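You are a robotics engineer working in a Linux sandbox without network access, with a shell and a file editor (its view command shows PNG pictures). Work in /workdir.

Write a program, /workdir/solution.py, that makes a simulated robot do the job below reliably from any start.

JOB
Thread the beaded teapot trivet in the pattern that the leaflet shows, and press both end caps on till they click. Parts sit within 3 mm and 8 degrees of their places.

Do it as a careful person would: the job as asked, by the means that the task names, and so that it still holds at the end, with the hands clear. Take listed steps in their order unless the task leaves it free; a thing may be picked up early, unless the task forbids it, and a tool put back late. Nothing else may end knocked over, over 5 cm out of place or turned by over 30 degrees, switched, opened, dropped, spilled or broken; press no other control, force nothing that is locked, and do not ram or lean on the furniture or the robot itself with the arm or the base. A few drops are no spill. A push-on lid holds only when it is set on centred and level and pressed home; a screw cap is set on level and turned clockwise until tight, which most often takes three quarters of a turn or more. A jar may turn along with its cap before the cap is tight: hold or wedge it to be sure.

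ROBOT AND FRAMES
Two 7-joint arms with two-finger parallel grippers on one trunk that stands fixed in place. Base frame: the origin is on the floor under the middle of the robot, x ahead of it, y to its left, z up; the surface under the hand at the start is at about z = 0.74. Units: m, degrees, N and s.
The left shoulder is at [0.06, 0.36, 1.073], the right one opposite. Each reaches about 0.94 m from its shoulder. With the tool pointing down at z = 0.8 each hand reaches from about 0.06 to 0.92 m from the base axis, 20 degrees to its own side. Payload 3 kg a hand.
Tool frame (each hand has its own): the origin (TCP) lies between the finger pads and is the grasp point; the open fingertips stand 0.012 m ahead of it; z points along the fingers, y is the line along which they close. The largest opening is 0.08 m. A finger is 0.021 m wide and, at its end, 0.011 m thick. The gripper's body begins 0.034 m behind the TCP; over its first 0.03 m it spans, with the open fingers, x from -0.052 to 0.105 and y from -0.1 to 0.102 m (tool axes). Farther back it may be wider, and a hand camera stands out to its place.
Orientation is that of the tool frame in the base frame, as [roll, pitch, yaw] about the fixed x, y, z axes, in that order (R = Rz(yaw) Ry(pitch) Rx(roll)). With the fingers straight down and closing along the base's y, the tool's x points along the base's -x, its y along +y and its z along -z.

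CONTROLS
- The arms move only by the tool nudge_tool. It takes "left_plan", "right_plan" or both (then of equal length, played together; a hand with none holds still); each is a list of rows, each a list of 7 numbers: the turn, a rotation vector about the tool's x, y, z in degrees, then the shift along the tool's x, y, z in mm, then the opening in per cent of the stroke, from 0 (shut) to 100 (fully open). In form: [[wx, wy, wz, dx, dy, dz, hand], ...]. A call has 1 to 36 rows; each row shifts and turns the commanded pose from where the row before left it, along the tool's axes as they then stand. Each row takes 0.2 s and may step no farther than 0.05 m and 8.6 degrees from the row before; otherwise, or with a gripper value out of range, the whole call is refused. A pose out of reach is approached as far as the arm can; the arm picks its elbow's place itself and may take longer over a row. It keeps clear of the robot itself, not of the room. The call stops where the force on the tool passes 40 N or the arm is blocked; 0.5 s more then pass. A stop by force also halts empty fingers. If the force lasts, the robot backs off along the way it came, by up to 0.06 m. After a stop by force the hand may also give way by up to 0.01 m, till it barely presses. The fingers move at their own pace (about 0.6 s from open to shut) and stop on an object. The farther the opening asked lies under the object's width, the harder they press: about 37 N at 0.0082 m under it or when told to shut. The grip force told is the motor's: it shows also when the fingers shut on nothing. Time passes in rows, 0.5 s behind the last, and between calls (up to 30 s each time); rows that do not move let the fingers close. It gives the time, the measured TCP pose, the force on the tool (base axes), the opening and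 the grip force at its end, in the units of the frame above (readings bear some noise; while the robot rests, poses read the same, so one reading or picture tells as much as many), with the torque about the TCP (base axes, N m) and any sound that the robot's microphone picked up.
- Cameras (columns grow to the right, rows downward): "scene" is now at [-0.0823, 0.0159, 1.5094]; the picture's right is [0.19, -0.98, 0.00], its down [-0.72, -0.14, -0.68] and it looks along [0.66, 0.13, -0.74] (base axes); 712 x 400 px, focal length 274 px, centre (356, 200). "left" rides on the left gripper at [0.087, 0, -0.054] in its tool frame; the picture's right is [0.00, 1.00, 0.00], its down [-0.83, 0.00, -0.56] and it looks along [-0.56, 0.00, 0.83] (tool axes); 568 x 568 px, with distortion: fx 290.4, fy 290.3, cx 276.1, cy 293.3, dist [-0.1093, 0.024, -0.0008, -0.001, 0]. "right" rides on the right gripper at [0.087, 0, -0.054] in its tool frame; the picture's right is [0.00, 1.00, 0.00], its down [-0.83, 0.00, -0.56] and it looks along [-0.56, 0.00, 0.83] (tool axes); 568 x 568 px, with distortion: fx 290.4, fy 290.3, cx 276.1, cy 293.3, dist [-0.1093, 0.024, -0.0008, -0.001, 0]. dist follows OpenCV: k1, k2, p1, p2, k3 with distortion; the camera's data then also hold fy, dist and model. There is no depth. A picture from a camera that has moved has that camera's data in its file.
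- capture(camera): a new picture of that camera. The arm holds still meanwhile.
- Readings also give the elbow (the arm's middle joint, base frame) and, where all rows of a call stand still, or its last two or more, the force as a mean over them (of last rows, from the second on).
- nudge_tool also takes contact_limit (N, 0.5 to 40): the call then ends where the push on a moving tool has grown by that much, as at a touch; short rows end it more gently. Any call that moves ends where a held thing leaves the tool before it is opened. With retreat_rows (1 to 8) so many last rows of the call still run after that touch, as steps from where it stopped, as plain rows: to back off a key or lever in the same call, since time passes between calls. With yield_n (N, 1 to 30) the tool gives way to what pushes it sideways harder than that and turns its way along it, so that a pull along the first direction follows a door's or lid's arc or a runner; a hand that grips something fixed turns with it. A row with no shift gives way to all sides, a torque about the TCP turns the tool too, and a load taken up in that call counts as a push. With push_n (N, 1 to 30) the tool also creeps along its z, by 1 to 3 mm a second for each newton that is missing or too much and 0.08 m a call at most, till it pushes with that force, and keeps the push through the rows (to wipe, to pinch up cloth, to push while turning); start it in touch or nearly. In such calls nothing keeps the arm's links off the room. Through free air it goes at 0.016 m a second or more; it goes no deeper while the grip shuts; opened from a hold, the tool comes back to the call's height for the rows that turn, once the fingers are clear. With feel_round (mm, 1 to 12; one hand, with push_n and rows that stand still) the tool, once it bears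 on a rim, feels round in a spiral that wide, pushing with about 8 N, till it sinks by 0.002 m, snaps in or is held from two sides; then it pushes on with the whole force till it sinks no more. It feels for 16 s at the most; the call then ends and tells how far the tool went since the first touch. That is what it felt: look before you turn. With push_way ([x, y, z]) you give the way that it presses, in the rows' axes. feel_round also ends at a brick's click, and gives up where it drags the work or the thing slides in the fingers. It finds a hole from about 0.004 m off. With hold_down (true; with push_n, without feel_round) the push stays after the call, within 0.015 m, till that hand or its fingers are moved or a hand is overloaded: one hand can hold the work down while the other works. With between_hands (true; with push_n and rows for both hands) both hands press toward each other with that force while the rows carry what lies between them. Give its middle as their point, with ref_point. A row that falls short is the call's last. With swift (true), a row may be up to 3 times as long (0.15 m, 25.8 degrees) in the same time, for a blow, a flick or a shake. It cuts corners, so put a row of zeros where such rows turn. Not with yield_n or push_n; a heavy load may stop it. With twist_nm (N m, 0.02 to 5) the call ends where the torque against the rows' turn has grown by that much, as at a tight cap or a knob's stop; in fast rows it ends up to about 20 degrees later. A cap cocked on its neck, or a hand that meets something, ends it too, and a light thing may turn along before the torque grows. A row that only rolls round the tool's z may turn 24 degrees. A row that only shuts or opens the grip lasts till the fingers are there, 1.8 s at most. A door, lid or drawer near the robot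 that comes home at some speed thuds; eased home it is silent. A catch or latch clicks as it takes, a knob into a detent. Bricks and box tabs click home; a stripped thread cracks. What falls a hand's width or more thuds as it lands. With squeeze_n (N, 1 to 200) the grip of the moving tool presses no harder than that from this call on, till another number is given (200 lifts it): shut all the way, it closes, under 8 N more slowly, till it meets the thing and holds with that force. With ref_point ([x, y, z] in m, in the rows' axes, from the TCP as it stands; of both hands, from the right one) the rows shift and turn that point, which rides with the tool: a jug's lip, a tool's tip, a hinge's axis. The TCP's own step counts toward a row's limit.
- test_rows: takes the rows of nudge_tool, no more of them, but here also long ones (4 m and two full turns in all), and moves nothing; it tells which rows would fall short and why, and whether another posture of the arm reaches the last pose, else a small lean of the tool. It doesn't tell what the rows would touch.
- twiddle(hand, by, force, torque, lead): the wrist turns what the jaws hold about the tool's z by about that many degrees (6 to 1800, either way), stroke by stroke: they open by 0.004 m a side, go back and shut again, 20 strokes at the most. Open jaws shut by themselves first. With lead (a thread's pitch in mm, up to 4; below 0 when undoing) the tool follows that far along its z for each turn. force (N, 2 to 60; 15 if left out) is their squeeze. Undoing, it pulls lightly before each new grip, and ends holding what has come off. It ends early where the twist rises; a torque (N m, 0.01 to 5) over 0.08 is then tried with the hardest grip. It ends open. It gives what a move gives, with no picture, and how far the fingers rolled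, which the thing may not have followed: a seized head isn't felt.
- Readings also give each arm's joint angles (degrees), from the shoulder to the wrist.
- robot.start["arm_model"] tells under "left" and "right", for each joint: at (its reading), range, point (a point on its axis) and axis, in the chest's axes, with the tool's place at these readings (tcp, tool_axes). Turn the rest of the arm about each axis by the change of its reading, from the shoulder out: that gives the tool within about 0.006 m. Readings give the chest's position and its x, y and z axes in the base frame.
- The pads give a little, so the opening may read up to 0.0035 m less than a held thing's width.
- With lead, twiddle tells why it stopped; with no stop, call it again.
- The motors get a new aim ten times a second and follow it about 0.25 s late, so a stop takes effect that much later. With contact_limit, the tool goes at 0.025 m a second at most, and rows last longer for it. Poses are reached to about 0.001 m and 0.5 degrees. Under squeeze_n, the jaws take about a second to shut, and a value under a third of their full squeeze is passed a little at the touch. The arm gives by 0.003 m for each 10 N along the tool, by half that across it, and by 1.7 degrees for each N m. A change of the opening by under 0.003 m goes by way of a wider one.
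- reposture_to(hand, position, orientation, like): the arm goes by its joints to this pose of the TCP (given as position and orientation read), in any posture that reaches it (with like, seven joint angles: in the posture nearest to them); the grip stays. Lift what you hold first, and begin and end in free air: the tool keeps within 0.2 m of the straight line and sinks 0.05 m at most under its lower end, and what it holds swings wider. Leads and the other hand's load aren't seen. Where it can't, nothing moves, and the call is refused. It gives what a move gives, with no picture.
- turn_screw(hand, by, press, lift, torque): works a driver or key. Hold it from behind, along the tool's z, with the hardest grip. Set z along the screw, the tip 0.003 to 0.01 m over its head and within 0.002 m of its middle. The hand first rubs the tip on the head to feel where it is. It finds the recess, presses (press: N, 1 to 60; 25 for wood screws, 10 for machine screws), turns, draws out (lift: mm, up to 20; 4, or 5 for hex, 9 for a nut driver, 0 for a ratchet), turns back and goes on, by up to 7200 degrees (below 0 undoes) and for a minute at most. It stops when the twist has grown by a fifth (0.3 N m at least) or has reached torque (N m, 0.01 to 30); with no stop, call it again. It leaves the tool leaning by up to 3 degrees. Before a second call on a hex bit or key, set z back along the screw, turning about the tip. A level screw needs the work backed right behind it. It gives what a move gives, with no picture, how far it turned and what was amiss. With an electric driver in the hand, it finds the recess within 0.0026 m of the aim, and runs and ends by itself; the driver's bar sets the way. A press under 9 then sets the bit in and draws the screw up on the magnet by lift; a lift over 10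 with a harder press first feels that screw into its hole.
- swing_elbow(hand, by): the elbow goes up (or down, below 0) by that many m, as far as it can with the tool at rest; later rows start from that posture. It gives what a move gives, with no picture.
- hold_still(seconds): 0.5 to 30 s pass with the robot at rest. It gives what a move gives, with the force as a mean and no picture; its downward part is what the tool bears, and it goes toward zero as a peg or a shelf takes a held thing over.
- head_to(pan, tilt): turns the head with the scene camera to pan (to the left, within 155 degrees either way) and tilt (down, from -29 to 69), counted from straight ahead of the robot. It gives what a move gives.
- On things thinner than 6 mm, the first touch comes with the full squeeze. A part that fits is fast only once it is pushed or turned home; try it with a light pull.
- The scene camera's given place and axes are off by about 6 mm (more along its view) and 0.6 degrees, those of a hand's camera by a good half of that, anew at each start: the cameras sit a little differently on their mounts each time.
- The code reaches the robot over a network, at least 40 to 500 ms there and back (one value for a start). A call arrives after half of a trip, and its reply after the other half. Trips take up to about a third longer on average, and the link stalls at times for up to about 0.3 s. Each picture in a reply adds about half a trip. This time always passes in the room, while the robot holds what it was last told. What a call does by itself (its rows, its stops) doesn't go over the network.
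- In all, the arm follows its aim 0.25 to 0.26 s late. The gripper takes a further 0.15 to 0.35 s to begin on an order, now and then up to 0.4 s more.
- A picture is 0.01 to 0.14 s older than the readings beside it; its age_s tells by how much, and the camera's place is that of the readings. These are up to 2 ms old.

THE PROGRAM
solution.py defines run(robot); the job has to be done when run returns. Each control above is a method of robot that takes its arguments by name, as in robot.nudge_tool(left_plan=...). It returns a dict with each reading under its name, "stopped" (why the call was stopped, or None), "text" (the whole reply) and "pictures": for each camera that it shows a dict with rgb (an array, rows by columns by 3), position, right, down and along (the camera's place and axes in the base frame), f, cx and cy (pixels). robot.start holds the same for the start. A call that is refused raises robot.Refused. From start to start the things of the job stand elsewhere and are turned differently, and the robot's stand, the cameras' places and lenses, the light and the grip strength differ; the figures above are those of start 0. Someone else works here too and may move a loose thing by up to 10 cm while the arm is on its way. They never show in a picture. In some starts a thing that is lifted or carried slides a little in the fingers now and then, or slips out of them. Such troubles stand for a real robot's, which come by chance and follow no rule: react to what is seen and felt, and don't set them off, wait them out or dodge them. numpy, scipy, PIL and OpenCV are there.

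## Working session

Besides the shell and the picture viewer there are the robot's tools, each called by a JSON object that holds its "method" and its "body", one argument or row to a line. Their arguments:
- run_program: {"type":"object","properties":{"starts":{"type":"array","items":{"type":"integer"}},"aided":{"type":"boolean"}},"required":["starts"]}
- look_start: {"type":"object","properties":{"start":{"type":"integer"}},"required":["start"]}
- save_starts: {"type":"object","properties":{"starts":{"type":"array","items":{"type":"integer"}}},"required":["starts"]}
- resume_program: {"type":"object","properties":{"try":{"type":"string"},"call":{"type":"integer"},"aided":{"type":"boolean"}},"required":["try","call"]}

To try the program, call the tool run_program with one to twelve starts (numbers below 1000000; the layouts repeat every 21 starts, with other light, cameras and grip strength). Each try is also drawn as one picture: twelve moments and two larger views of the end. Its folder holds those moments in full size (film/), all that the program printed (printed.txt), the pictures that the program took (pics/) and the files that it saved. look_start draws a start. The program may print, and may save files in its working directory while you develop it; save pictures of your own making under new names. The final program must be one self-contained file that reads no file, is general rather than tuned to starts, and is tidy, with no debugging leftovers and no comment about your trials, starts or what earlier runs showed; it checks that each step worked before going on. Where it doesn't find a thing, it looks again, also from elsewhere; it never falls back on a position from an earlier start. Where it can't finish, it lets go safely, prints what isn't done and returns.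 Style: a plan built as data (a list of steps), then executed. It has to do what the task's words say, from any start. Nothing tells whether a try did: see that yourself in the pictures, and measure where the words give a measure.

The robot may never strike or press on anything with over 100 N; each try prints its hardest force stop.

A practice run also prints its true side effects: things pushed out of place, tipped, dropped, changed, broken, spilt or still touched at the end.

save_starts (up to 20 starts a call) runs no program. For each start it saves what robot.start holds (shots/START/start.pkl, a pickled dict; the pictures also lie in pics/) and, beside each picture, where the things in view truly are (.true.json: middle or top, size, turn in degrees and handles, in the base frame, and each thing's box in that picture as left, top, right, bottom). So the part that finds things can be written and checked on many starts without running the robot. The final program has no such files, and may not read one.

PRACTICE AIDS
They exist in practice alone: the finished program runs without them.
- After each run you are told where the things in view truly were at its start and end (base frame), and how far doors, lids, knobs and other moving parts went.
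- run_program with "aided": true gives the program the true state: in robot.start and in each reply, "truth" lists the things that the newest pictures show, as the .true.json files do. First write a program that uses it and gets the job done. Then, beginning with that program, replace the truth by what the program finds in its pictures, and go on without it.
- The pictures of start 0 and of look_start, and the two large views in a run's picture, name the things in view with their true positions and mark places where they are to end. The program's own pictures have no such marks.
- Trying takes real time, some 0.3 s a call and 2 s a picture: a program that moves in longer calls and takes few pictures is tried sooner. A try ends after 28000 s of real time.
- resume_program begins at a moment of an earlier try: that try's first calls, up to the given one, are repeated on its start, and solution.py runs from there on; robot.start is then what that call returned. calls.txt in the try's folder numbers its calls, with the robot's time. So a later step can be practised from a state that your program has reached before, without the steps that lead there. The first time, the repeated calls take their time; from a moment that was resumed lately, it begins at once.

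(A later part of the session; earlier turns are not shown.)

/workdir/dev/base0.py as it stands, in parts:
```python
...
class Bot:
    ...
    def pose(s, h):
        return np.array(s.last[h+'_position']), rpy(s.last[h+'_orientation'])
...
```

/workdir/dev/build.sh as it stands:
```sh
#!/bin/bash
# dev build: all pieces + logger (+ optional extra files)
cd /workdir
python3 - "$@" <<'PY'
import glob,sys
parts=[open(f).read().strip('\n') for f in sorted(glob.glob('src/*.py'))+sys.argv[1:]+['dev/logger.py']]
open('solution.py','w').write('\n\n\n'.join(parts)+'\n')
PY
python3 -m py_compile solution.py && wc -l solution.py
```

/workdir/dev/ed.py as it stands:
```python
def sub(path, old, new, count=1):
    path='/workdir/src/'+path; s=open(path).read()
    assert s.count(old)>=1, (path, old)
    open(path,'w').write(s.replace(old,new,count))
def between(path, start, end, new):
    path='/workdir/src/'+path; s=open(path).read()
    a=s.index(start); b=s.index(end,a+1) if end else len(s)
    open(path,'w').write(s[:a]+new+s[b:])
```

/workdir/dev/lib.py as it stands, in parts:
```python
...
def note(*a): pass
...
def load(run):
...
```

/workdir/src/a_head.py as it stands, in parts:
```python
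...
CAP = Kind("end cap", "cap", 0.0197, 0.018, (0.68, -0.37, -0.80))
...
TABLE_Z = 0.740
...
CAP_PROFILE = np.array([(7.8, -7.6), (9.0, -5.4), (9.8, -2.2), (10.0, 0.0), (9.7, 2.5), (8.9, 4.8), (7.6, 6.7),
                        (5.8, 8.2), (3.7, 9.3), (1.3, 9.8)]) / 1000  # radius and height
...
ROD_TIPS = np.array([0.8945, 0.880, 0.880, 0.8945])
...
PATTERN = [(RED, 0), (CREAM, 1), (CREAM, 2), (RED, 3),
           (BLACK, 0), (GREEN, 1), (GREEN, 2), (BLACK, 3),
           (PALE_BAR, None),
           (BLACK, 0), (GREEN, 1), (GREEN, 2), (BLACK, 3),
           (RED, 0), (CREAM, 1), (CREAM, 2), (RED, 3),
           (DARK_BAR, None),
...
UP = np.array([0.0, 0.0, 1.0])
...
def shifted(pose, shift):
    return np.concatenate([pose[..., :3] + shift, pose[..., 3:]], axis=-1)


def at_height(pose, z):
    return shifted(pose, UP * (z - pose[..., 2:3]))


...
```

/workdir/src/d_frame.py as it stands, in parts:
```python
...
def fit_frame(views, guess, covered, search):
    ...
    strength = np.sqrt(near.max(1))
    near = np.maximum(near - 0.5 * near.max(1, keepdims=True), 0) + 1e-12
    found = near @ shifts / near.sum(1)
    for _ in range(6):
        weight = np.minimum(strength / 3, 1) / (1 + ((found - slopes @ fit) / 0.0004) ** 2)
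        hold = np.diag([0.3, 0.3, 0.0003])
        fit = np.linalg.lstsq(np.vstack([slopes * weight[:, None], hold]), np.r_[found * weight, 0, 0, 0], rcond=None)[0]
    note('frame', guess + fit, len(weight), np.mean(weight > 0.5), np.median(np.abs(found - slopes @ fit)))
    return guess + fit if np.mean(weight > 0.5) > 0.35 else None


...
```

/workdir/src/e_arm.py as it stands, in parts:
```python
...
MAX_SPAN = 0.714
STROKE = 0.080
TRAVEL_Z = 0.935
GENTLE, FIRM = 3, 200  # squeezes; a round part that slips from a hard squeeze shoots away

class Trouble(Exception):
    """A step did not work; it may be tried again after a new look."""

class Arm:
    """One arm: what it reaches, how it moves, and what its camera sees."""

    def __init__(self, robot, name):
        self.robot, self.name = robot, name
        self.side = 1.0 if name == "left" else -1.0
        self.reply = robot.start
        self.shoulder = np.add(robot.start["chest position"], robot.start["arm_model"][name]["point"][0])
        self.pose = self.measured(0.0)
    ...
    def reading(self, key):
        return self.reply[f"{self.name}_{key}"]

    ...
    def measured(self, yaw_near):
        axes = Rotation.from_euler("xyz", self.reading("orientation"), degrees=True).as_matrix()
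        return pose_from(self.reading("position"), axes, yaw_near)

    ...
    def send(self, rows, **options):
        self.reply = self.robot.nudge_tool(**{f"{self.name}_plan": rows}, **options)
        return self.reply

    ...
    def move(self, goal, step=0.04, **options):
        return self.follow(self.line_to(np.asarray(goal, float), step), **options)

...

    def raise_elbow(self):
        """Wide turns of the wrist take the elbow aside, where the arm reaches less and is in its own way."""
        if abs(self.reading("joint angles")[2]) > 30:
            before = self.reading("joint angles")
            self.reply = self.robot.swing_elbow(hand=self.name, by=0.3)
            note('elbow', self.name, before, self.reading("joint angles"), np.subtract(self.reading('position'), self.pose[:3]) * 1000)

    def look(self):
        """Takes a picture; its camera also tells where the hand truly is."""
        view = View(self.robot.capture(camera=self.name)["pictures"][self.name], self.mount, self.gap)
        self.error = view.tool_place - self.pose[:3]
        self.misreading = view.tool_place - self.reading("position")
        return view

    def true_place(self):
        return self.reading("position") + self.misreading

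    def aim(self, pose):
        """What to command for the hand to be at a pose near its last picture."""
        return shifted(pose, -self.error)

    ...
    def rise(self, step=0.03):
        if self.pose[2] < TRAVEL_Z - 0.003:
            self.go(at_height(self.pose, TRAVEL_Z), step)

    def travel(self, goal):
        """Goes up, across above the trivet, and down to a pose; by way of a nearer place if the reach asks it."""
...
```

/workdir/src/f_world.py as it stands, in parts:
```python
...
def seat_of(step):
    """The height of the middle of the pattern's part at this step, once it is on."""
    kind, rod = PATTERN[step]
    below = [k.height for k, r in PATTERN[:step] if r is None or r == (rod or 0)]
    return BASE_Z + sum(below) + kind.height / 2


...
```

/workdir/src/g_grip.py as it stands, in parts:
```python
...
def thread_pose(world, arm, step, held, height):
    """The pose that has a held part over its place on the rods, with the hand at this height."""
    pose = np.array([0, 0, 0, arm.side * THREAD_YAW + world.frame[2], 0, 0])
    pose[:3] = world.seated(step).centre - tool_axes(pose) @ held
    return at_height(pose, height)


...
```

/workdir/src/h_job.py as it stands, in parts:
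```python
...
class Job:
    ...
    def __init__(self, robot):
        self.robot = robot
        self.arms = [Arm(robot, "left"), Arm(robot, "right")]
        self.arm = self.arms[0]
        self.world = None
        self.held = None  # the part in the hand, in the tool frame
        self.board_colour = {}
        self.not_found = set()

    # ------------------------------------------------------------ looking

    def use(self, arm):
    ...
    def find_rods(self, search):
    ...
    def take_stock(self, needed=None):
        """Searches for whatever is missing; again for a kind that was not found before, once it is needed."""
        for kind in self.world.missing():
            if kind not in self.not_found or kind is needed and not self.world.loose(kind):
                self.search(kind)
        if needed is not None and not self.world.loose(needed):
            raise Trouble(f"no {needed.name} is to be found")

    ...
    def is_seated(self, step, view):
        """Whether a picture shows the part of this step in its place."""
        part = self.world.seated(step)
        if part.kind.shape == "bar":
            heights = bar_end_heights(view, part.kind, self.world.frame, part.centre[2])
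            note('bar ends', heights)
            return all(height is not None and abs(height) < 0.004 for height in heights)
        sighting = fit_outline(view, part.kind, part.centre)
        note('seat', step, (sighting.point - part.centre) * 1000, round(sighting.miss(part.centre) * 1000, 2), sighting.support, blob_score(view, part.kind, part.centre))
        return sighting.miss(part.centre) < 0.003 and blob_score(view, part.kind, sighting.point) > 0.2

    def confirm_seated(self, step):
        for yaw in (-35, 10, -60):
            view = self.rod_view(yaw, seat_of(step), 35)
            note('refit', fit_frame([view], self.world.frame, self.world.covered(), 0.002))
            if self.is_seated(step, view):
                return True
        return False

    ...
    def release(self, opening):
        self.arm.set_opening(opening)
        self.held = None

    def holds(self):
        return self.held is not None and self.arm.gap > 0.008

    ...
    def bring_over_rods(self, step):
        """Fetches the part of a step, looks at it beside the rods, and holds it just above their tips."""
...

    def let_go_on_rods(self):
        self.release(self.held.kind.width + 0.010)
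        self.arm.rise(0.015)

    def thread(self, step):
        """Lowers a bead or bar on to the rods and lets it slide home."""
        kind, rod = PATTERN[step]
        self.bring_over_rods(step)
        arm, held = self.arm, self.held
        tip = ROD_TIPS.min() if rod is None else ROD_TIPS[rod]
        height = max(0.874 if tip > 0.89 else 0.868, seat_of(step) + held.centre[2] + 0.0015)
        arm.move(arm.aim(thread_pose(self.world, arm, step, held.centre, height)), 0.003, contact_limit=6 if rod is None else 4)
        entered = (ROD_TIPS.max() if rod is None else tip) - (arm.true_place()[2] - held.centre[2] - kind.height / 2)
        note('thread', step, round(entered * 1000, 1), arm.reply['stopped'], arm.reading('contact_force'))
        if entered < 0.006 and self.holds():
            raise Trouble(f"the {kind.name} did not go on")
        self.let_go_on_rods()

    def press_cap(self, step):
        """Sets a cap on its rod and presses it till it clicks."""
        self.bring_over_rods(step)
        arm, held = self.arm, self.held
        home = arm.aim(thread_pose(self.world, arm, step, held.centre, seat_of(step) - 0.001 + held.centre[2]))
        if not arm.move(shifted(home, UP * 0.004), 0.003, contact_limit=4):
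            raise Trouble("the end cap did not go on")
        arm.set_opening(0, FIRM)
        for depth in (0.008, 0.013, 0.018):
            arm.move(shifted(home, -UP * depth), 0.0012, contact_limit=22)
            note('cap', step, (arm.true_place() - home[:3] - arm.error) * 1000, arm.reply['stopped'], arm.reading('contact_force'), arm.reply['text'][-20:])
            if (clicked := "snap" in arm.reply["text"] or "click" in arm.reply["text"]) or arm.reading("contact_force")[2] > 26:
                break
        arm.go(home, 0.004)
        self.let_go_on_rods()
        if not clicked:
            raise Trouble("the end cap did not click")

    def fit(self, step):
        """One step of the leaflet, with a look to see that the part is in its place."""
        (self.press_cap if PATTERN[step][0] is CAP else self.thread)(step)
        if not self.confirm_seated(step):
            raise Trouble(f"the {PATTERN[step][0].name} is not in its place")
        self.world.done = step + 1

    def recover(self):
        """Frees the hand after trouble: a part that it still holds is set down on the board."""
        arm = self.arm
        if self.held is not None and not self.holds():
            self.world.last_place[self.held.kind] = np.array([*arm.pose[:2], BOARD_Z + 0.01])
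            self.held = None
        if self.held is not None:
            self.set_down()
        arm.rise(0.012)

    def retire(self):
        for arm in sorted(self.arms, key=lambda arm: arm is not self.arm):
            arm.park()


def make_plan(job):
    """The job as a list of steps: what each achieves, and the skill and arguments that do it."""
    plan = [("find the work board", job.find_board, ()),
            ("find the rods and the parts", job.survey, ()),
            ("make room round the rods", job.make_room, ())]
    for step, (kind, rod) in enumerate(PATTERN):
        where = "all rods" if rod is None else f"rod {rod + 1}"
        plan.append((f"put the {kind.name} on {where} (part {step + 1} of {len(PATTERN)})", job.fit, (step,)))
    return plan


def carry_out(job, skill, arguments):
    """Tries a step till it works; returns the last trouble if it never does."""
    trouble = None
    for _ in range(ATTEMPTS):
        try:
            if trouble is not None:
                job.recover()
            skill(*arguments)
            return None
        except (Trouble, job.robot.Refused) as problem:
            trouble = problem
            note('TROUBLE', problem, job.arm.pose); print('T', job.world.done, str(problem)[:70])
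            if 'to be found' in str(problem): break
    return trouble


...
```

```bash
cd /workdir; cat src/c_round.py; cat dev/lib.py dev/logger.py dev/show.py dev/plan_test.py
```

```text
# ---------------------------------------------------------------- seeing beads and caps


def edge_strength(colours, per_pixel):
    """Contrast per pixel along the last but one axis, with a change of hue counted double."""
    slope = np.gradient(colours, axis=-2) * per_pixel
    grey = slope.mean(-1, keepdims=True)
    return np.sqrt(grey[..., 0] ** 2 + 4 * np.sum((slope - grey) ** 2, axis=-1))


def fit_circle(view, centre, normal, radius, slack, roughness):
    """Fits a circle in a plane to the picture's edges: its middle, its radius, and the share of it that shows."""
    spokes = 60
    pixel = np.linalg.norm(centre - view.place) / view.focal[0]
    angle = np.arange(spokes) * 2 * np.pi / spokes
    design = np.column_stack([np.cos(angle), np.sin(angle), np.ones(spokes)])
    index = np.arange(spokes)
    tolerance = max(0.4 * pixel, roughness)
    for band in (max(slack, 3 * pixel), max(0.1 * radius, 2.5 * pixel)):
        radii = radius + np.arange(-band, band + pixel / 8, pixel / 4)
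        colours = view.sample(view.rgb, centre + circle(normal, spokes)[:, None] * np.maximum(radii, 0)[:, None])
        colours = cv2.GaussianBlur(colours, (0, 0), sigmaX=2.0, sigmaY=0.6, borderType=cv2.BORDER_REPLICATE)
        edge = edge_strength(colours, 4)
        steps = np.linspace(-band, band, 21)
        trials = np.array(list(product(steps, steps, radius + steps[6:15])))
        trials = trials[np.hypot(trials[:, 0], trials[:, 1]) + np.abs(trials[:, 2] - radius) <= band]
        columns = np.round((trials @ design.T - radii[0]) / (pixel / 4)).astype(int).clip(0, len(radii) - 1)
        fit = trials[np.sqrt(edge)[index, columns].mean(1).argmax()]
        peak = (edge * np.exp(-((radii - (design @ fit)[:, None]) / (2 * pixel)) ** 2)).argmax(1)
        for _ in range(4):
            peak = peak.clip(1, len(radii) - 2)
            peak += np.argmax([edge[index, peak + k] for k in (-1, 0, 1)], axis=0) - 1
        peak = peak.clip(1, len(radii) - 2)
        before, top, after = (edge[index, peak + k] for k in (-1, 0, 1))
        found = radii[peak] + np.clip(0.5 * (after - before) / (2 * top - before - after + 1e-6), -1, 1) * pixel / 4
        for _ in range(6):
            weight = np.minimum(top / 4, 1) / (1 + ((found - design @ fit) / tolerance) ** 2)
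            fit = np.linalg.lstsq(design * weight[:, None], found * weight, rcond=None)[0]
        first, second = across(normal)
        centre, radius = centre + fit[0] * first + fit[1] * second, max(fit[2], pixel)
    return centre, radius, np.mean((np.abs(found - design @ fit) < 2 * tolerance) & (top > 1.5))


@dataclass
class Sighting:
    """A round part's outline in one picture: the way to its middle, and how far its size says it is."""
    kind: Kind
    view: View
    local_ray: np.ndarray
    distance: float
    support: float

    @property
    def ray(self):
        return self.view.axes @ self.local_ray

    @property
    def point(self):
        return self.view.place + self.ray * self.distance

    def miss(self, point):
        return np.linalg.norm(np.cross(point - self.view.place, self.ray))

    def is_clear(self):
        rim = self.point + circle(self.ray, 12) * self.kind.width / 2
        return (self.support > 0.74 and self.view.sees(rim).mean() > 0.8
                and blob_score(self.view, self.kind, self.point) > 0.3)


def fit_outline(view, kind, centre, slack=0.0037):
    """Fits the outline of a bead or cap near where it is thought to be."""
    roughness = 0.0003 if kind is CAP else 0.00025
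    centre, radius, support = fit_circle(view, centre, unit(centre - view.place), kind.width / 2, slack, roughness)
    distance = kind.width / 2 / np.sin(np.arctan(radius / np.linalg.norm(centre - view.place)))
    return Sighting(kind, view, unit(centre - view.place) @ view.axes, distance, support)


def blob_score(view, kind, centres):
    """How far parts at these places would have their colour just inside their outline and another outside."""
    outward = circle(unit(centres - view.place), 16) * kind.width / 2
    core, inner, outer = (view.sample(view.tints, centres[..., None, :] + outward * k) for k in (0.4, 0.78, 1.22))
    change = 1 - np.exp(-0.5 * np.sum(((inner - outer) / (0.14, 0.12, 0.28)) ** 2, axis=-1))
    rim = np.sqrt(likeness(inner, kind)) * change
    return rim.mean(-1) * np.sqrt(np.sqrt(likeness(core, kind)).mean(-1))


def on_board(board, places, inset=0.0):
    return np.all(np.abs(places[..., :2] - board) < BOARD_HALF - inset, axis=-1)


def resting_height(kind, board, places):
    """The height of the middle of a round part that lies at these places."""
    return np.where(on_board(board, places, -0.003), BOARD_Z + kind.height / 2, TABLE_Z + kind.width / 2)


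def peaks(places, score, least, apart):
    """The best places in turn, each well apart from the better ones."""
    while len(places) and score.max() > least:
        place = places[score.argmax()]
        yield place
        keep = np.linalg.norm(places - place, axis=1) > apart
        places, score = places[keep], score[keep]


def search_grid(view, board, step, reach=0.40):
    """Places on the board and on the table round it that a picture shows from near enough."""
    grid = plane_grid(board - BOARD_HALF - (0.01, 0.12), board + BOARD_HALF + (0.12, 0.12), BOARD_Z, step)
    return grid[(np.linalg.norm(grid - view.place, axis=-1) < reach) & view.pixels(grid)[1]]


def find_round_parts(view, board, taken, kinds=ROUND_KINDS):
    """All beads and caps that one picture shows.  `taken` tells of places where none can lie."""
    grid = search_grid(view, board, 0.0025)
    grid[:, 2] = resting_height(RED, board, grid)
    found = []
    for kind in kinds:
        places = grid[view.sample(cv2.GaussianBlur(likeness(view.tints, kind), (0, 0), 4), grid) > 0.2]
        places = places[view.sees(places) & ~taken(places)]
        for place in peaks(places, blob_score(view, kind, places), 0.3, 0.016):
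            sighting = fit_outline(view, kind, place)
            if abs(sighting.distance / np.linalg.norm(place - view.place) - 1) < 0.12 and sighting.is_clear():
                found.append(sighting)
    return found


def locate(sightings, board):
    """Where the lines of sight meet, drawn toward the height at which the part would rest."""
    last = sightings[-1]
    guess = last.view.on_plane(last.ray, BOARD_Z + 0.006)
    height = resting_height(last.kind, board, guess)
    rows, values = [UP / 0.0015], [height / 0.0015]
    for sighting in sightings:
        for side in across(sighting.ray):
            rows.append(side / (0.002 * sighting.distance))
            values.append(rows[-1] @ sighting.view.place)
        rows.append(sighting.ray / (0.04 * sighting.distance))
        values.append(rows[-1] @ sighting.point)
    return np.linalg.lstsq(np.array(rows), np.array(values), rcond=None)[0]


def hole_showing(kind, centre, view, ways):
    """For a hole that opens in each of these ways: how well the camera would see it, and how dark it is there."""
    depth, radius = (0.0078, 0.003) if kind is CAP else (0.0106, HOLE_RADIUS)
    mouths = centre + depth * ways
    inner, outer = (view.sample(view.tints[..., 2], mouths[:, None] + circle(ways, 12) * radius * k) for k in (0.6, 1.55))
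    facing = np.clip(dot(ways, unit(view.place - mouths)) - 0.2, 0, 0.5)
    return facing * view.sees(mouths) * 0.2 / np.linalg.norm(centre - view.place), np.sort(outer - inner, axis=1)[:, :8].mean(1)


def bead_axis(kind, centre, views):
    """A bead's axis, and how well its hole shows."""
    weights, contrasts = np.swapaxes([hole_showing(kind, centre, view, sign * WAYS) for view in views for sign in (-1, 1)], 0, 1)
    score = np.sum(weights * contrasts, axis=0) / (weights.sum(0) + 0.2)
    weight = np.maximum(score - 0.8 * score.max(), 0) * (WAYS @ WAYS[score.argmax()] > 0.95)
    axis = unit(weight @ WAYS + 1e-9 * WAYS[score.argmax()])
    return axis * np.sign(axis[2]), score.max()


def outline_misfit(view, centre, axes):
    """How badly a cap's outline against the board fits each of these axes."""
    count = 40
    angle = np.arange(count) * 2 * np.pi / count
    ring, radii = circle(unit(centre - view.place), count), np.arange(0.005, 0.0145, 0.0001)
    points = centre + ring[:, None] * radii[:, None]
    red = view.sample(view.tints[..., 0], points)
    inner, outer = np.median(red[:, :20]), red[:, -12:].mean(1, keepdims=True)
    share = np.maximum.accumulate(((red - outer) / np.maximum(inner - outer, 0.05))[:, ::-1], axis=1)
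    seen = radii[0] + np.clip(3 * share - 1, 0, 1).sum(1) * 0.0001
    clear = (inner - outer[:, 0] > 0.4) & (np.abs(outer[:, 0]) < 0.2) & view.sees(points[:, -1])
    cosines = (axes @ ring.T)[..., None]
    extent = (cosines * CAP_PROFILE[:, 1] + np.sqrt(np.maximum(1 - cosines ** 2, 0)) * CAP_PROFILE[:, 0]).max(-1)
    expected = (extent[:, None] / np.maximum(np.cos(angle[:, None] - angle), 0.01)).min(-1)
    design = np.column_stack([np.ones(count), np.cos(angle), np.sin(angle)]) * clear[:, None]
    misses = (seen - expected) * clear
    return np.log1p(((misses - misses @ design @ np.linalg.pinv(design)) / 0.0002) ** 2).sum(1)


def cap_axis(centre, views):
    """A cap's axis from its hole to its dome, and how much better that fits the pictures than upright does."""
    axes = np.vstack([UP, WAYS[WAYS[:, 2] < 0.75][::2]])
    misfit = np.zeros(len(axes))
    for view in views:
        middle = view.place + (ray := fit_outline(view, CAP, centre).ray) * (ray @ (centre - view.place))
        weight, contrast = hole_showing(CAP, middle, view, -axes)
        misfit += outline_misfit(view, middle, axes) + 40 * weight * (0.25 - np.clip(contrast, 0, 0.8))
    return axes[misfit.argmin()], misfit[0] - misfit.min()


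def calibrate(sightings, board):
    """How a hand's camera sits on its mount, from beads on the board seen from several sides."""
    places, pairs = [], []
    for sighting in sightings:
        place = sighting.view.on_plane(sighting.ray, BOARD_Z + sighting.kind.height / 2)
        if sighting.kind is CAP or not on_board(board, place, 0.01):
            continue
        same = [i for i, (kind, p) in enumerate(places) if kind is sighting.kind and np.linalg.norm(p - place) < 0.022]
        if not same:
            places.append((sighting.kind, place))
        pairs.append((same[0] if same else len(places) - 1, sighting))
    if len(pairs) - len(places) < 8:
        return None
    index = np.array([i for i, _ in pairs])
    axes = np.array([s.view.given_axes for _, s in pairs])
    origins = np.array([s.view.given_place for _, s in pairs])
    rays = np.array([s.local_ray for _, s in pairs])
    guess = np.array([place for _, place in places])

    def misses(values):
        mount, points = values[:6], guess + values[6:].reshape(-1, 3)
        local = np.einsum("nij,ni->nj", axes, points[index] - origins) - mount[3:]
        angles = np.cross(unit(local @ Rotation.from_rotvec(mount[:3]).as_matrix()), rays)
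        return np.concatenate([angles.ravel() / 0.0008, values[8::3] / 0.0003, mount / 0.02])

    rough = least_squares(misses, np.zeros(6 + guess.size), loss="soft_l1", x_scale=1e-3).x
    return least_squares(misses, rough, loss="cauchy", x_scale=1e-3).x[:6]
import pickle,glob,os,sys,json,time
import numpy as np,cv2
np.set_printoptions(precision=4,suppress=True,linewidth=200)
def note(*a): pass
for _f in sorted(glob.glob('/workdir/src/*.py')):
    exec(compile(open(_f).read(),_f,'exec'))
def load(run):
    run=run if '/' in run else glob.glob('/workdir/runs/'+run+'*')[0] if not os.path.exists('/workdir/runs/'+run) else '/workdir/runs/'+run
    d=pickle.load(open(run+'/log.pkl','rb')); shots=[]; last=d['start']; truth={}
    files=sorted(glob.glob(run+'/pics/*.png'),key=lambda f:int(os.path.basename(f).split("_")[0]))
    files=files[len(files)-sum(len(e['pics']) for e in d['log']):]
    for e in d['log']:
        if 'left_position' in e['out']: last=e['out']
        for c,p in e['pics'].items():
            p=dict(p); p['rgb']=cv2.imread(files[len(shots)])[...,::-1].copy()
            shots.append(dict(n=e['n'],cam=c,pic=p,gap=last.get(c+'_finger_gap'),truth=e['out'].get('truth') or [],read=last))
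    return d,shots
def all_truth(shots):
    out=[]
    for s in shots:
        for t in s['truth']:
            c=t.get('centre')
            if c is not None and not any(o['name']==t['name'] and np.linalg.norm(np.subtract(o['centre'],c))<0.004 for o in out): out.append(t)
    return out
def tile(ims,cols,path='/tmp/a.png'):
    ims=list(ims)
    while len(ims)%cols: ims.append(np.zeros_like(ims[0]))
    cv2.imwrite(path,np.vstack([np.hstack(ims[i:i+cols]) for i in range(0,len(ims),cols)])[...,::-1])
def surveyed(run):
    M=pickle.load(open('/workdir/dev/mounts.pkl','rb'))
    d,sh=load(run); board=find_board([View(p) for p in d['start']['pictures'].values()],0.004)
    vs=[]
    for s in sh:
        v=View(s['pic'],M[run,s['cam']]); v.balance(board); v.arm=s['cam']; vs.append(v)
    return d,sh,find_board(vs,0.002),vs
class FakeRobot:
    def __init__(s,start): s.start=start
def offline(run):
    W=pickle.load(open('/workdir/dev/worlds.pkl','rb'))[run]
    d=pickle.load(open('/workdir/'+run+'/log.pkl','rb'))
    arms=[Arm(FakeRobot(d['start']),n) for n in ('left','right')]
    w=World(W['board']); w.frame=W['frame']
    K={k.name:k for k in ROUND_KINDS+BAR_KINDS}
    w.parts=[Part(K[n],c,a) for n,c,a,t in W['parts']]
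    return w,arms
def in_hand(part,pose):
    A=tool_axes(pose); return Part(part.kind,(part.centre-pose[:3])@A,A.T@part.axes)
import re
def mounts(run):
    M={}
    for l in open(run+'/notes.txt'):
        m=re.match(r'\[\d+\] mount (\w+) \[(.*?)\]',l)
        if m: M[m.group(1)]=np.array(m.group(2).split(),float)/1000
    return M
def views_of(run,a=0,b=9999):
    d,sh=load(run); M=mounts(run); board=pickle.load(open(run+'/world.pkl','rb'))['board']; out=[]; col={}
    for s in sh:
        if a<=s['n']<=b and s['cam'] in M:
            v=View(s['pic'],M[s['cam']],s['gap']); col[s['cam']]=v.balance(board,col.get(s['cam'])); v.n=s['n']; v.truth=s['truth']; out.append(v)
    return board,out
def rectified(v,c,half=0.016,size=320,gain=1.6):
    f,s=across(unit(c-v.place)); g=np.linspace(-half,half,size)
    return np.clip(v.sample(v.rgb,c+g[None,:,None]*f+g[:,None,None]*s)*gain,0,255).astype(np.uint8).copy()


# ---- development only: records every picture with the true state
import pickle as _pickle, traceback as _tb, time as _time
_LOG = []
class _Proxy:
    def __init__(s, r): s._r = r; s.start = r.start; s.Refused = r.Refused; s.n = 0; s.last = r.start
    def __getattr__(s, name):
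        f = getattr(s._r, name)
        def call(**kw):
            out = f(**kw); s.n += 1
            pics = out.get('pictures') or {}
            _LOG.append(dict(n=s.n, call=name, kw=kw, out={k: v for k, v in out.items() if k != 'pictures'},
                             pics={c: {k: v for k, v in p.items() if k != 'rgb'} for c, p in pics.items()}))
            return out
        return call
_run = run
_NOTES = open('notes.txt', 'w')
def note(*a):
    with np.printoptions(precision=4, suppress=True, linewidth=200):
        print('[%d]' % _PX.n, *a, file=_NOTES, flush=True)
def note_world(w):
    note('WORLD', w.board, w.frame)
    for p in w.parts: note('   ', p.kind.name, p.centre, round(p.trust, 2), p.axes[:, 0] if p.kind.shape == 'bar' else '')
    _pickle.dump(dict(board=w.board, frame=w.frame, parts=[(p.kind.name, p.centre, p.axes, p.trust) for p in w.parts]), open('world.pkl', 'wb'))
def run(robot):
    global _PX
    _PX = _Proxy(robot)
    t0 = _time.time()
    try:
        _run(_PX)
    except Exception:
        _tb.print_exc(); note(_tb.format_exc())
    finally:
        _pickle.dump(dict(start={k: v for k, v in robot.start.items()}, log=_LOG), open('log.pkl', 'wb'))
        print('calls', _PX.n, 'pics', sum(len(e['pics']) for e in _LOG), 'real s', round(_time.time() - t0), 'cpu', round(_time.process_time()))
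exec(open('dev/lib.py').read())
run='runs/'+sys.argv[1]; a,b=int(sys.argv[2]),int(sys.argv[3])
d,sh=load(run)
for e in d['log']:
    if a<=e['n']<=b:
        o=e['out']; kw=e['kw']
        if e['call']=='capture': print(e['n'],'capture',kw); continue
        h='left' if 'left_plan' in kw else 'right'
        rows=np.array(kw.get(h+'_plan',[[0]*7]))
        print(e['n'],h[0],len(rows),rows[:,:6].sum(0).round(1),round(rows[-1,6]),{k:v for k,v in kw.items() if 'plan' not in k},'t',o['time'],o[h+'_position'],o[h+'_orientation'],'F',o[h+'_contact_force'],o[h+'_finger_gap'],(o['stopped'] or '')[:90], [l for l in o['text'].split('\n') if 'heard' in l or 'reach' in l])
ims=[s['pic']['rgb'] for s in sh if a<=s['n']<=b]
if ims: tile(ims[:6],min(3,len(ims)))
exec(open('dev/lib.py').read())
for run in sys.argv[1:]:
    run='runs/009_start'+run
    w,arms=offline(run); print(run,w.board,[a.name for a in threading_arms(w,arms)])
    for p in w.parts:
        t=time.time()
        g=choose_grip(w,arms,p,True,w.obstacles(p,True))
        if g is not None and g.cost<0.8: continue
        s='direct'
        if g is None:
            g=choose_grip(w,arms,p,False,w.obstacles(p)); s='move'
        if g is None: print('  ',p.kind.name,p.centre,'NONE',round(time.time()-t,2)); continue
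        line_=f'   {p.kind.name:14} {p.centre-[*w.frame[:2],0]} {s} {g.arm.name} {g.pose[3:].round()} z{g.pose[2]:.4f} o{g.opening:.3f} c{g.cost:.2f} h{g.hover:.2f} t{time.time()-t:.2f}'
        if s=='move':
            t=time.time(); g.arm.pose=g.pose; ps=w.parts; w.parts=[q for q in ps if q is not p]
            sp=choose_spot(w,arms,g.arm,in_hand(p,g.pose)); w.parts=ps
            line_+=' -> '+('NONE' if sp is None else f'{sp.pose.round(3)} c{sp.cost:.2f}')+f' t{time.time()-t:.2f}'
        print(line_)
```

```bash
cd /workdir; ls runs | tail -30; for r in runs/021_start{4,7,9,19}; do echo $r; grep -E "\] (cap|seat 1[89]|TROUBLE)" $r/notes.txt | cut -c1-220; done; ls runs/021_start4
```

```text
010_start7
011_start7
012_start19
013_start112
013_start28
013_start49
013_start7
013_start70
013_start91
014_start7
015_start0
015_start13
015_start19
015_start2
015_start7
015_start9
016_start0
016_start13
017_start2
018_start9
019_start9
020_start9
021_start15
021_start19
021_start2
021_start4
021_start5
021_start7
021_start8
021_start9
runs/021_start4
[373] cap 18 [ 2.1162  0.323  -0.0899] None [-2.0, 1.4, 15.1] urn about the tool's z of: [170.0, -230.0]
[378] seat 18 [-2.8955 -1.1308  7.9357] 0.64 0.9666666666666667 0.6648639671695792
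[390] cap 19 [ 2.0197 -1.1877  0.6952] None [-0.7, 0.9, 15.7]  a turn about the tool's z of: [170.0, -210.0]
[395] seat 19 [-0.9122  0.6384  3.0758] 0.92 0.8166666666666667 0.6136254104158696
runs/021_start7
[156] TROUBLE the black bead could not be carried there [  0.5342   0.1567   0.8646 -89.6      0.1     -0.    ]
[157] TROUBLE the black bead slipped out [  0.545   0.185   0.8   -60.      0.      0.   ]
[393] cap 18 [ 2.2504 -0.6838 -0.248 ] None [-0.7, 2.2, 13.0] ft joints allow a turn about the tool's z of: [180.0, -220.0]
[396] TROUBLE the end cap did not click [  0.6062   0.1093   0.935  -89.8999   0.       0.    ]
[458] TROUBLE the end cap has moved in the fingers [  0.6586   0.1077   0.9184 -89.8999   0.       0.    ]
[475] TROUBLE the end cap did not go on [  0.6043   0.1096   0.9141 -90.2     -0.1      0.    ]
[492] TROUBLE the end cap did not go on [  0.6047   0.1079   0.9081 -89.8      0.2     -0.    ]
[495] TROUBLE the end cap slipped out [  0.6799   0.2296   0.8    -90.       0.       0.    ]
[572] TROUBLE the end cap did not go on [  0.6053   0.1093   0.9085 -90.      -0.2      0.3   ]
[589] TROUBLE the end cap did not go on [  0.6045   0.1106   0.9095 -90.      -0.1     -0.1   ]
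[606] TROUBLE the end cap did not go on [  0.6059   0.1106   0.91   -90.       0.4     -0.1   ]
runs/021_start9
[70] TROUBLE the fingers did not close on the green bead [ 0.6253  0.0491  0.7672 90.     -8.      0.    ]
[328] TROUBLE the red bead could not be carried there [  0.7035   0.023    0.828  -90.6     -0.4      0.8   ]
[329] TROUBLE the red bead slipped out [  0.71     0.0164   0.8    -90.       0.       0.    ]
[381] TROUBLE the end cap has moved in the fingers [  0.6597   0.2106   0.9201 -90.1435   0.       0.    ]
[400] cap 18 [ 1.5635 -0.41   -0.4799] None [-0.6, 2.5, 13.5] ft joints allow a turn about the tool's z of: [170.0, -200.0]
[403] TROUBLE the end cap did not click [  0.6056   0.2079   0.935  -90.1435   0.       0.    ]
[476] TROUBLE the end cap could not be carried there [  0.677   -0.0423   0.8008 -89.7     -0.1      0.1   ]
[477] TROUBLE the end cap slipped out [  0.68    -0.0448   0.8    -90.       0.       0.    ]
[582] TROUBLE the end cap has moved in the fingers [  0.6597   0.2105   0.9188 -90.1435   0.       0.    ]
[599] TROUBLE the end cap did not go on [  0.6043   0.2075   0.9099 -90.3      0.       0.3   ]
[616] TROUBLE the end cap did not go on [  0.6063   0.2093   0.9087 -89.9      0.      -0.2   ]
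[633] TROUBLE the end cap did not go on [  0.607    0.2082   0.9079 -90.6      0.       0.1   ]
runs/021_start19
[389] TROUBLE the end cap has moved in the fingers [ 0.7082  0.109   0.9189 89.9936  0.      0.    ]
[390] TROUBLE the end cap slipped out [ 0.7088  0.0876  0.8797 90.9     0.      0.    ]
[418] cap 18 [ 2.7678 -0.0408 -0.3793] None [-2.5, 0.1, 14.4] about the tool's z of: [170.0, -220.0]
[423] seat 18 [-3.0502 -0.3803  6.9948] 0.56 0.9 0.6233648183780679
[448] cap 19 [ 3.1676 -0.9209  5.1416] None [-0.2, 2.5, 19.7] ft joints allow a turn about the tool's z of: [170.0, -200.0]
[452] TROUBLE the end cap did not click [  0.6549   0.0019   0.935  -90.0064   0.       0.    ]
[488] TROUBLE the end cap did not go on [ 0.6557  0.001   0.906  89.9    -0.1    -0.1   ]
[503] TROUBLE the end cap has moved in the fingers [ 0.7082  0.0002  0.9184 89.9936  0.      0.    ]
[518] TROUBLE the end cap has moved in the fingers [ 0.7082  0.0006  0.9186 89.9936  0.      0.    ]
[533] TROUBLE the end cap has moved in the fingers [ 0.7082  0.0009  0.9178 89.9936  0.      0.    ]
[548] TROUBLE the end cap has moved in the fingers [ 0.7082  0.0012  0.9185 89.9936  0.      0.    ]
[566] TROUBLE the right hand was stopped: stopped in row 7 (right hand): the held thing left the tool; the commanded pose is now the measured one [ 0.6586 -0.0009  0.9179 90.1     0.4    -0.3   ]
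[603] TROUBLE the fingers met something on the way to the end cap [  0.6969  -0.0334   0.8248 149.9    -15.3      0.    ]
calls.txt
film
film.png
log.pkl
notes.txt
pics
printed.txt
solution.py
world.pkl
```

```bash
cd /workdir; cat > /tmp/t.py <<'E'
exec(open('dev/lib.py').read())
for r in (4,7,9,19):
    d,sh=load(f'runs/021_start{r}')
    seen=None
    for e in d['log']:
        o=e['out']
        if 'heard' in o.get('text',''): print(r,e['n'],[l for l in o['text'].split('\n') if 'heard' in l], [k for k in o if 'heard' in k])
        caps=[(t['name'],t.get('centre')) for t in o.get('truth') or [] if 'cap' in t['name'] and t.get('centre') and t['centre'][2]>0.87]
        if caps and caps!=seen and e['call']=='capture': print(r,e['n'],caps); seen=caps
E
python3 /tmp/t.py | cut -c1-200 | head -70
```

```text
4 99 ['heard: thud'] ['heard']
4 373 ['heard: snap'] ['heard']
4 390 ['heard: snap'] ['heard']
7 57 ['heard: thud'] ['heard']
7 492 ['heard: snap'] ['heard']
9 87 ['heard: thud'] ['heard']
9 130 ['heard: thud'] ['heard']
9 553 [('wooden end cap', [0.605, 0.208, 0.892])]
9 599 ['heard: snap'] ['heard']
19 70 ['heard: thud'] ['heard']
19 418 ['heard: snap'] ['heard']
19 450 ['heard: thud'] ['heard']
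19 566 ['heard: thud'] ['heard']
```

```bash
cd /workdir; cat > /tmp/e.py <<'E'
exec(open('dev/ed.py').read())
f='src/h_job.py'
sub(f,"return all(height is not None and abs(height) < 0.004 for height in heights)","return all(height is not None and height < 0.004 for height in heights)")
sub(f,"""        self.not_found = set()

""","""        self.not_found = set()
        self.offered = None  # the last step whose part was lowered to the rods

""")
sub(f,"""raise Trouble(f"no {needed.name} is to be found")""","""raise DeadEnd(f"no {needed.name} is to be found")""")
between(f,"    def let_go_on_rods(self):","    def recover(self):",'''    def thread(self, step):
        """Lowers a part on to the rods and lets it slide home."""
        kind, rod = PATTERN[step]
        self.bring_over_rods(step)
        arm, held = self.arm, self.held
        tip = ROD_TIPS.min() if rod is None else ROD_TIPS[rod]
        height = max(0.874 if tip > 0.89 else 0.868, seat_of(step) + held.centre[2] + 0.0015)
        self.offered = step
        arm.move(arm.aim(thread_pose(self.world, arm, step, held.centre, height)), 0.003, contact_limit=6 if rod is None else 4)
        entered = (ROD_TIPS.max() if rod is None else tip) - (arm.true_place()[2] - held.centre[2] - kind.height / 2)
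        note('thread', step, round(entered * 1000, 1), arm.reply['stopped'], arm.reading('contact_force'))
        if entered < 0.006 and self.holds():
            raise Trouble(f"the {kind.name} did not go on")
        self.release(kind.width + 0.010)
        arm.rise(0.015)

    def fit(self, step):
        """One step of the leaflet, with a look to see that the part is in its place."""
        if self.offered == step:
            self.find_rods(0.004)
        if self.offered != step or not self.confirm_seated(step):
            self.offered = None
            self.thread(step)
            if not self.confirm_seated(step):
                raise Trouble(f"the {PATTERN[step][0].name} is not in its place")
        self.offered = None
        self.world.done = step + 1

    def press_cap(self, step):
        """Presses a cap home with the shut fingers, and listens for its click."""
        arm = self.arm
        over = thread_pose(self.world, arm, step, np.zeros(3), seat_of(step) + CAP_PROFILE[-1, 1] + FINGERTIP)
        arm.opening = 0.0
        arm.travel(at_height(over, TRAVEL_Z))
        self.look()
        arm.move(arm.aim(shifted(over, -UP * 0.004)), 0.003, contact_limit=2)
        note('touch', (arm.true_place() - over[:3]) * 1000, arm.reading('contact_force'))
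        if arm.true_place()[2] > over[2] + 0.005:
            raise Trouble("the end cap sits too high")
        clicked = any(arm.press(force) for force in (18, 24, 30))
        arm.rise(0.008)
        if not clicked:
            raise Trouble("the end cap did not click")
        if not self.confirm_seated(step):
            raise DeadEnd("the end cap is not in its place")

''')
sub(f,"""    def retire(self):
""","""    def retire(self):
        \"\"\"Takes both hands clear of the work; what could not be set down on a good spot is lowered where it is.\"\"\"
        if self.holds():
            self.arm.move(at_height(self.arm.pose, TABLE_Z + FINGERTIP), 0.004, contact_limit=3)
            self.release(self.arm.gap + 0.012)
""")
sub(f,"""job.fit, (step,)))
""","""job.fit, (step,)))
        if kind is CAP:
            plan.append((f"press the {kind.name} on {where} till it clicks", job.press_cap, (step,)))
""")
sub(f,"""            if 'to be found' in str(problem): break
""","""            if isinstance(problem, DeadEnd):
                break
""")
f='src/e_arm.py'
sub(f,'''class Arm:''','''class DeadEnd(Trouble):
    """A step did not work, and another try would change nothing."""


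class Arm:''')
sub(f,"STROKE = 0.080\n","STROKE = 0.080\nFINGERTIP = 0.0115\n")
sub(f,"""    def raise_elbow(self):""","""    def press(self, force):
        \"\"\"Pushes along the fingers from a touch.  True if that made a click.\"\"\"
        heard = str(self.send([[0, 0, 0, 0, 0, 0, 100 * self.opening / STROKE]] * 8, push_n=force).get("heard"))
        note('press', force, heard, self.reading('contact_force'), self.reading('position'), self.reply['text'][-300:])
        self.pose = self.measured(self.pose[3])
        return "snap" in heard or "click" in heard

    def raise_elbow(self):""")
E
cat dev/ed.py; python3 /tmp/e.py; dev/build.sh; grep -n "def recover" -B3 src/h_job.py; python3 - <<'E'
import pickle
d=pickle.load(open('/workdir/runs/021_start4/log.pkl','rb'))
for e in d['log']:
    if e['n'] in (373,): print(e['out']['heard'], e['out']['text'])
E
```

```text
def sub(path, old, new, count=1):
    path='/workdir/src/'+path; s=open(path).read()
    assert s.count(old)>=1, (path, old)
    open(path,'w').write(s.replace(old,new,count))
def between(path, start, end, new):
    path='/workdir/src/'+path; s=open(path).read()
    a=s.index(start); b=s.index(end,a+1) if end else len(s)
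    open(path,'w').write(s[:a]+new+s[b:])
1818 solution.py
418-            raise Trouble(f"the {PATTERN[step][0].name} is not in its place")
419-        self.world.done = step + 1
420-
421:    def recover(self):
snap time: 863.9
left_position: [0.6568, 0.2095, 0.896]
left_orientation: [179.6, 0.3, 90.0]
left_contact_force: [-2.0, 1.4, 15.1]
left_ft_torque: [-0.02, 0.05, 0.0]
left_finger_gap: 0.0186
left_gripper_force: 37.0
left_joint angles: [10.8, 24.2, 3.5, 113.0, -1.9, 42.5, -74.6]
left_elbow: [0.259, 0.3158, 1.3274]
right_position: [0.3996, -0.441, 1.0398]
right_orientation: [179.8, 0.3, -179.7]
right_contact_force: [-0.3, -0.3, -0.5]
right_ft_torque: [-0.02, -0.01, -0.01]
right_finger_gap: 0.0378
right_gripper_force: 0.2
right_joint angles: [5.7, -35.7, -18.8, 155.8, -12.4, 58.8, -3.6]
right_elbow: [-0.0573, -0.4018, 1.378]
left joints allow a turn about the tool's z of: [170.0, -230.0]
chest position: [-0.0003, 0.0, 1.0731]
chest axes: [[1.0, 0.0, 0.0004], [0.0, 1.0, 0.0001], [-0.0004, -0.0001, 1.0]]
head pan, tilt: [12.0, 44.7]
heard: snapTraceback (most recent call last):
  File "/tmp/e.py", line 3, in <module>
    sub(f,"return all(height is not None and abs(height) < 0.004 for height in heights)","return all(height is not None and height < 0.004 for height in heights)")
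    ~~~^^^^^^^^^^^^^^^^^^^^^^^^^^^^^^^^^^^^^^^^^^^^^^^^^^^^^^^^^^^^^^^^^^^^^^^^^^^^^^^^^^^^^^^^^^^^^^^^^^^^^^^^^^^^^^^^^^^^^^^^^^^^^^^^^^^^^^^^^^^^^^^^^^^^^^^^^^^^
  File "<string>", line 2, in sub
FileNotFoundError: [Errno 2] No such file or directory: '/workdir/src/src/h_job.py'
```

```bash
cd /workdir; sed -i "s#f='src/#f='#" /tmp/e.py; cat >> /tmp/e.py <<'E'
sub('h_job.py',"""        if self.offered == step:
            self.find_rods(0.004)
""","""        if self.offered == step:
            with suppress(Trouble):
                self.find_rods(0.004)
""")
sub('d_frame.py',"return guess + fit if np.mean(weight > 0.5) > 0.35 else None","return guess + fit if np.mean(weight > 0.5) > 0.35 and np.sum(weight > 0.5) > 20 else None")
E
python3 /tmp/e.py; dev/build.sh; grep -h "frame" runs/021_start4/notes.txt | head -30
```

```text
1842 solution.py
[33] frame [ 0.6541  0.1559 -0.0338] 172 0.7674418604651163 9.857619462958091e-05
[60] frame [ 0.6546  0.1554 -0.1031] 88 0.8636363636363636 4.007952086781025e-05
[74] frame [ 0.6545  0.1554 -0.1032] 88 0.875 4.089580092335932e-05
[88] frame [ 0.6542  0.1559 -0.0199] 88 0.9090909090909091 3.1442031042918725e-05
[102] frame [ 0.6544  0.1559 -0.0224] 88 0.9204545454545454 3.6777195849058796e-05
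[116] frame [0.6543 0.156  0.0575] 88 0.9318181818181818 3.3885596320486756e-05
[130] frame [0.6545 0.1561 0.1365] 88 0.9659090909090909 3.3071354473262804e-05
[144] frame [0.6544 0.1559 0.0941] 86 1.0 2.6306822582195913e-05
[158] frame [0.6544 0.1559 0.101 ] 84 1.0 3.189038677596008e-05
[174] frame [0.6546 0.156  0.0191] 84 0.8809523809523809 7.31192764420279e-05
[188] frame [0.6543 0.1559 0.0961] 77 0.8571428571428571 5.350952304860072e-05
[216] frame [0.6544 0.1561 0.0693] 71 0.8450704225352113 5.1245325639422926e-05
[245] frame [0.6543 0.1561 0.1405] 64 0.90625 2.087558679380126e-05
[259] frame [0.6547 0.1559 0.0528] 57 0.9298245614035088 1.936739568367599e-05
[273] frame [0.6545 0.156  0.1317] 46 1.0 3.645954114794904e-05
[287] frame [ 0.6545  0.156  -0.0337] 42 0.8571428571428571 4.972878884332128e-05
[314] frame [ 0.6544  0.1561 -0.0439] 35 0.8857142857142857 5.2862000420757596e-05
[343] frame [ 0.6545  0.156  -0.0757] 28 0.8571428571428571 4.5159189960680153e-05
[359] frame [0.6539 0.1559 0.3313] 19 0.6842105263157895 5.9845463727247405e-05
[361] frame [ 0.6542  0.1565 -0.1724] 20 0.5 7.144214294931489e-05
[378] frame [ 0.654   0.1559 -0.1273] 3 0.6666666666666666 1.511662235024276e-05
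[395] frame [ 0.6541  0.1559 -0.0333] 2 0.0 0.006070052180122755
```

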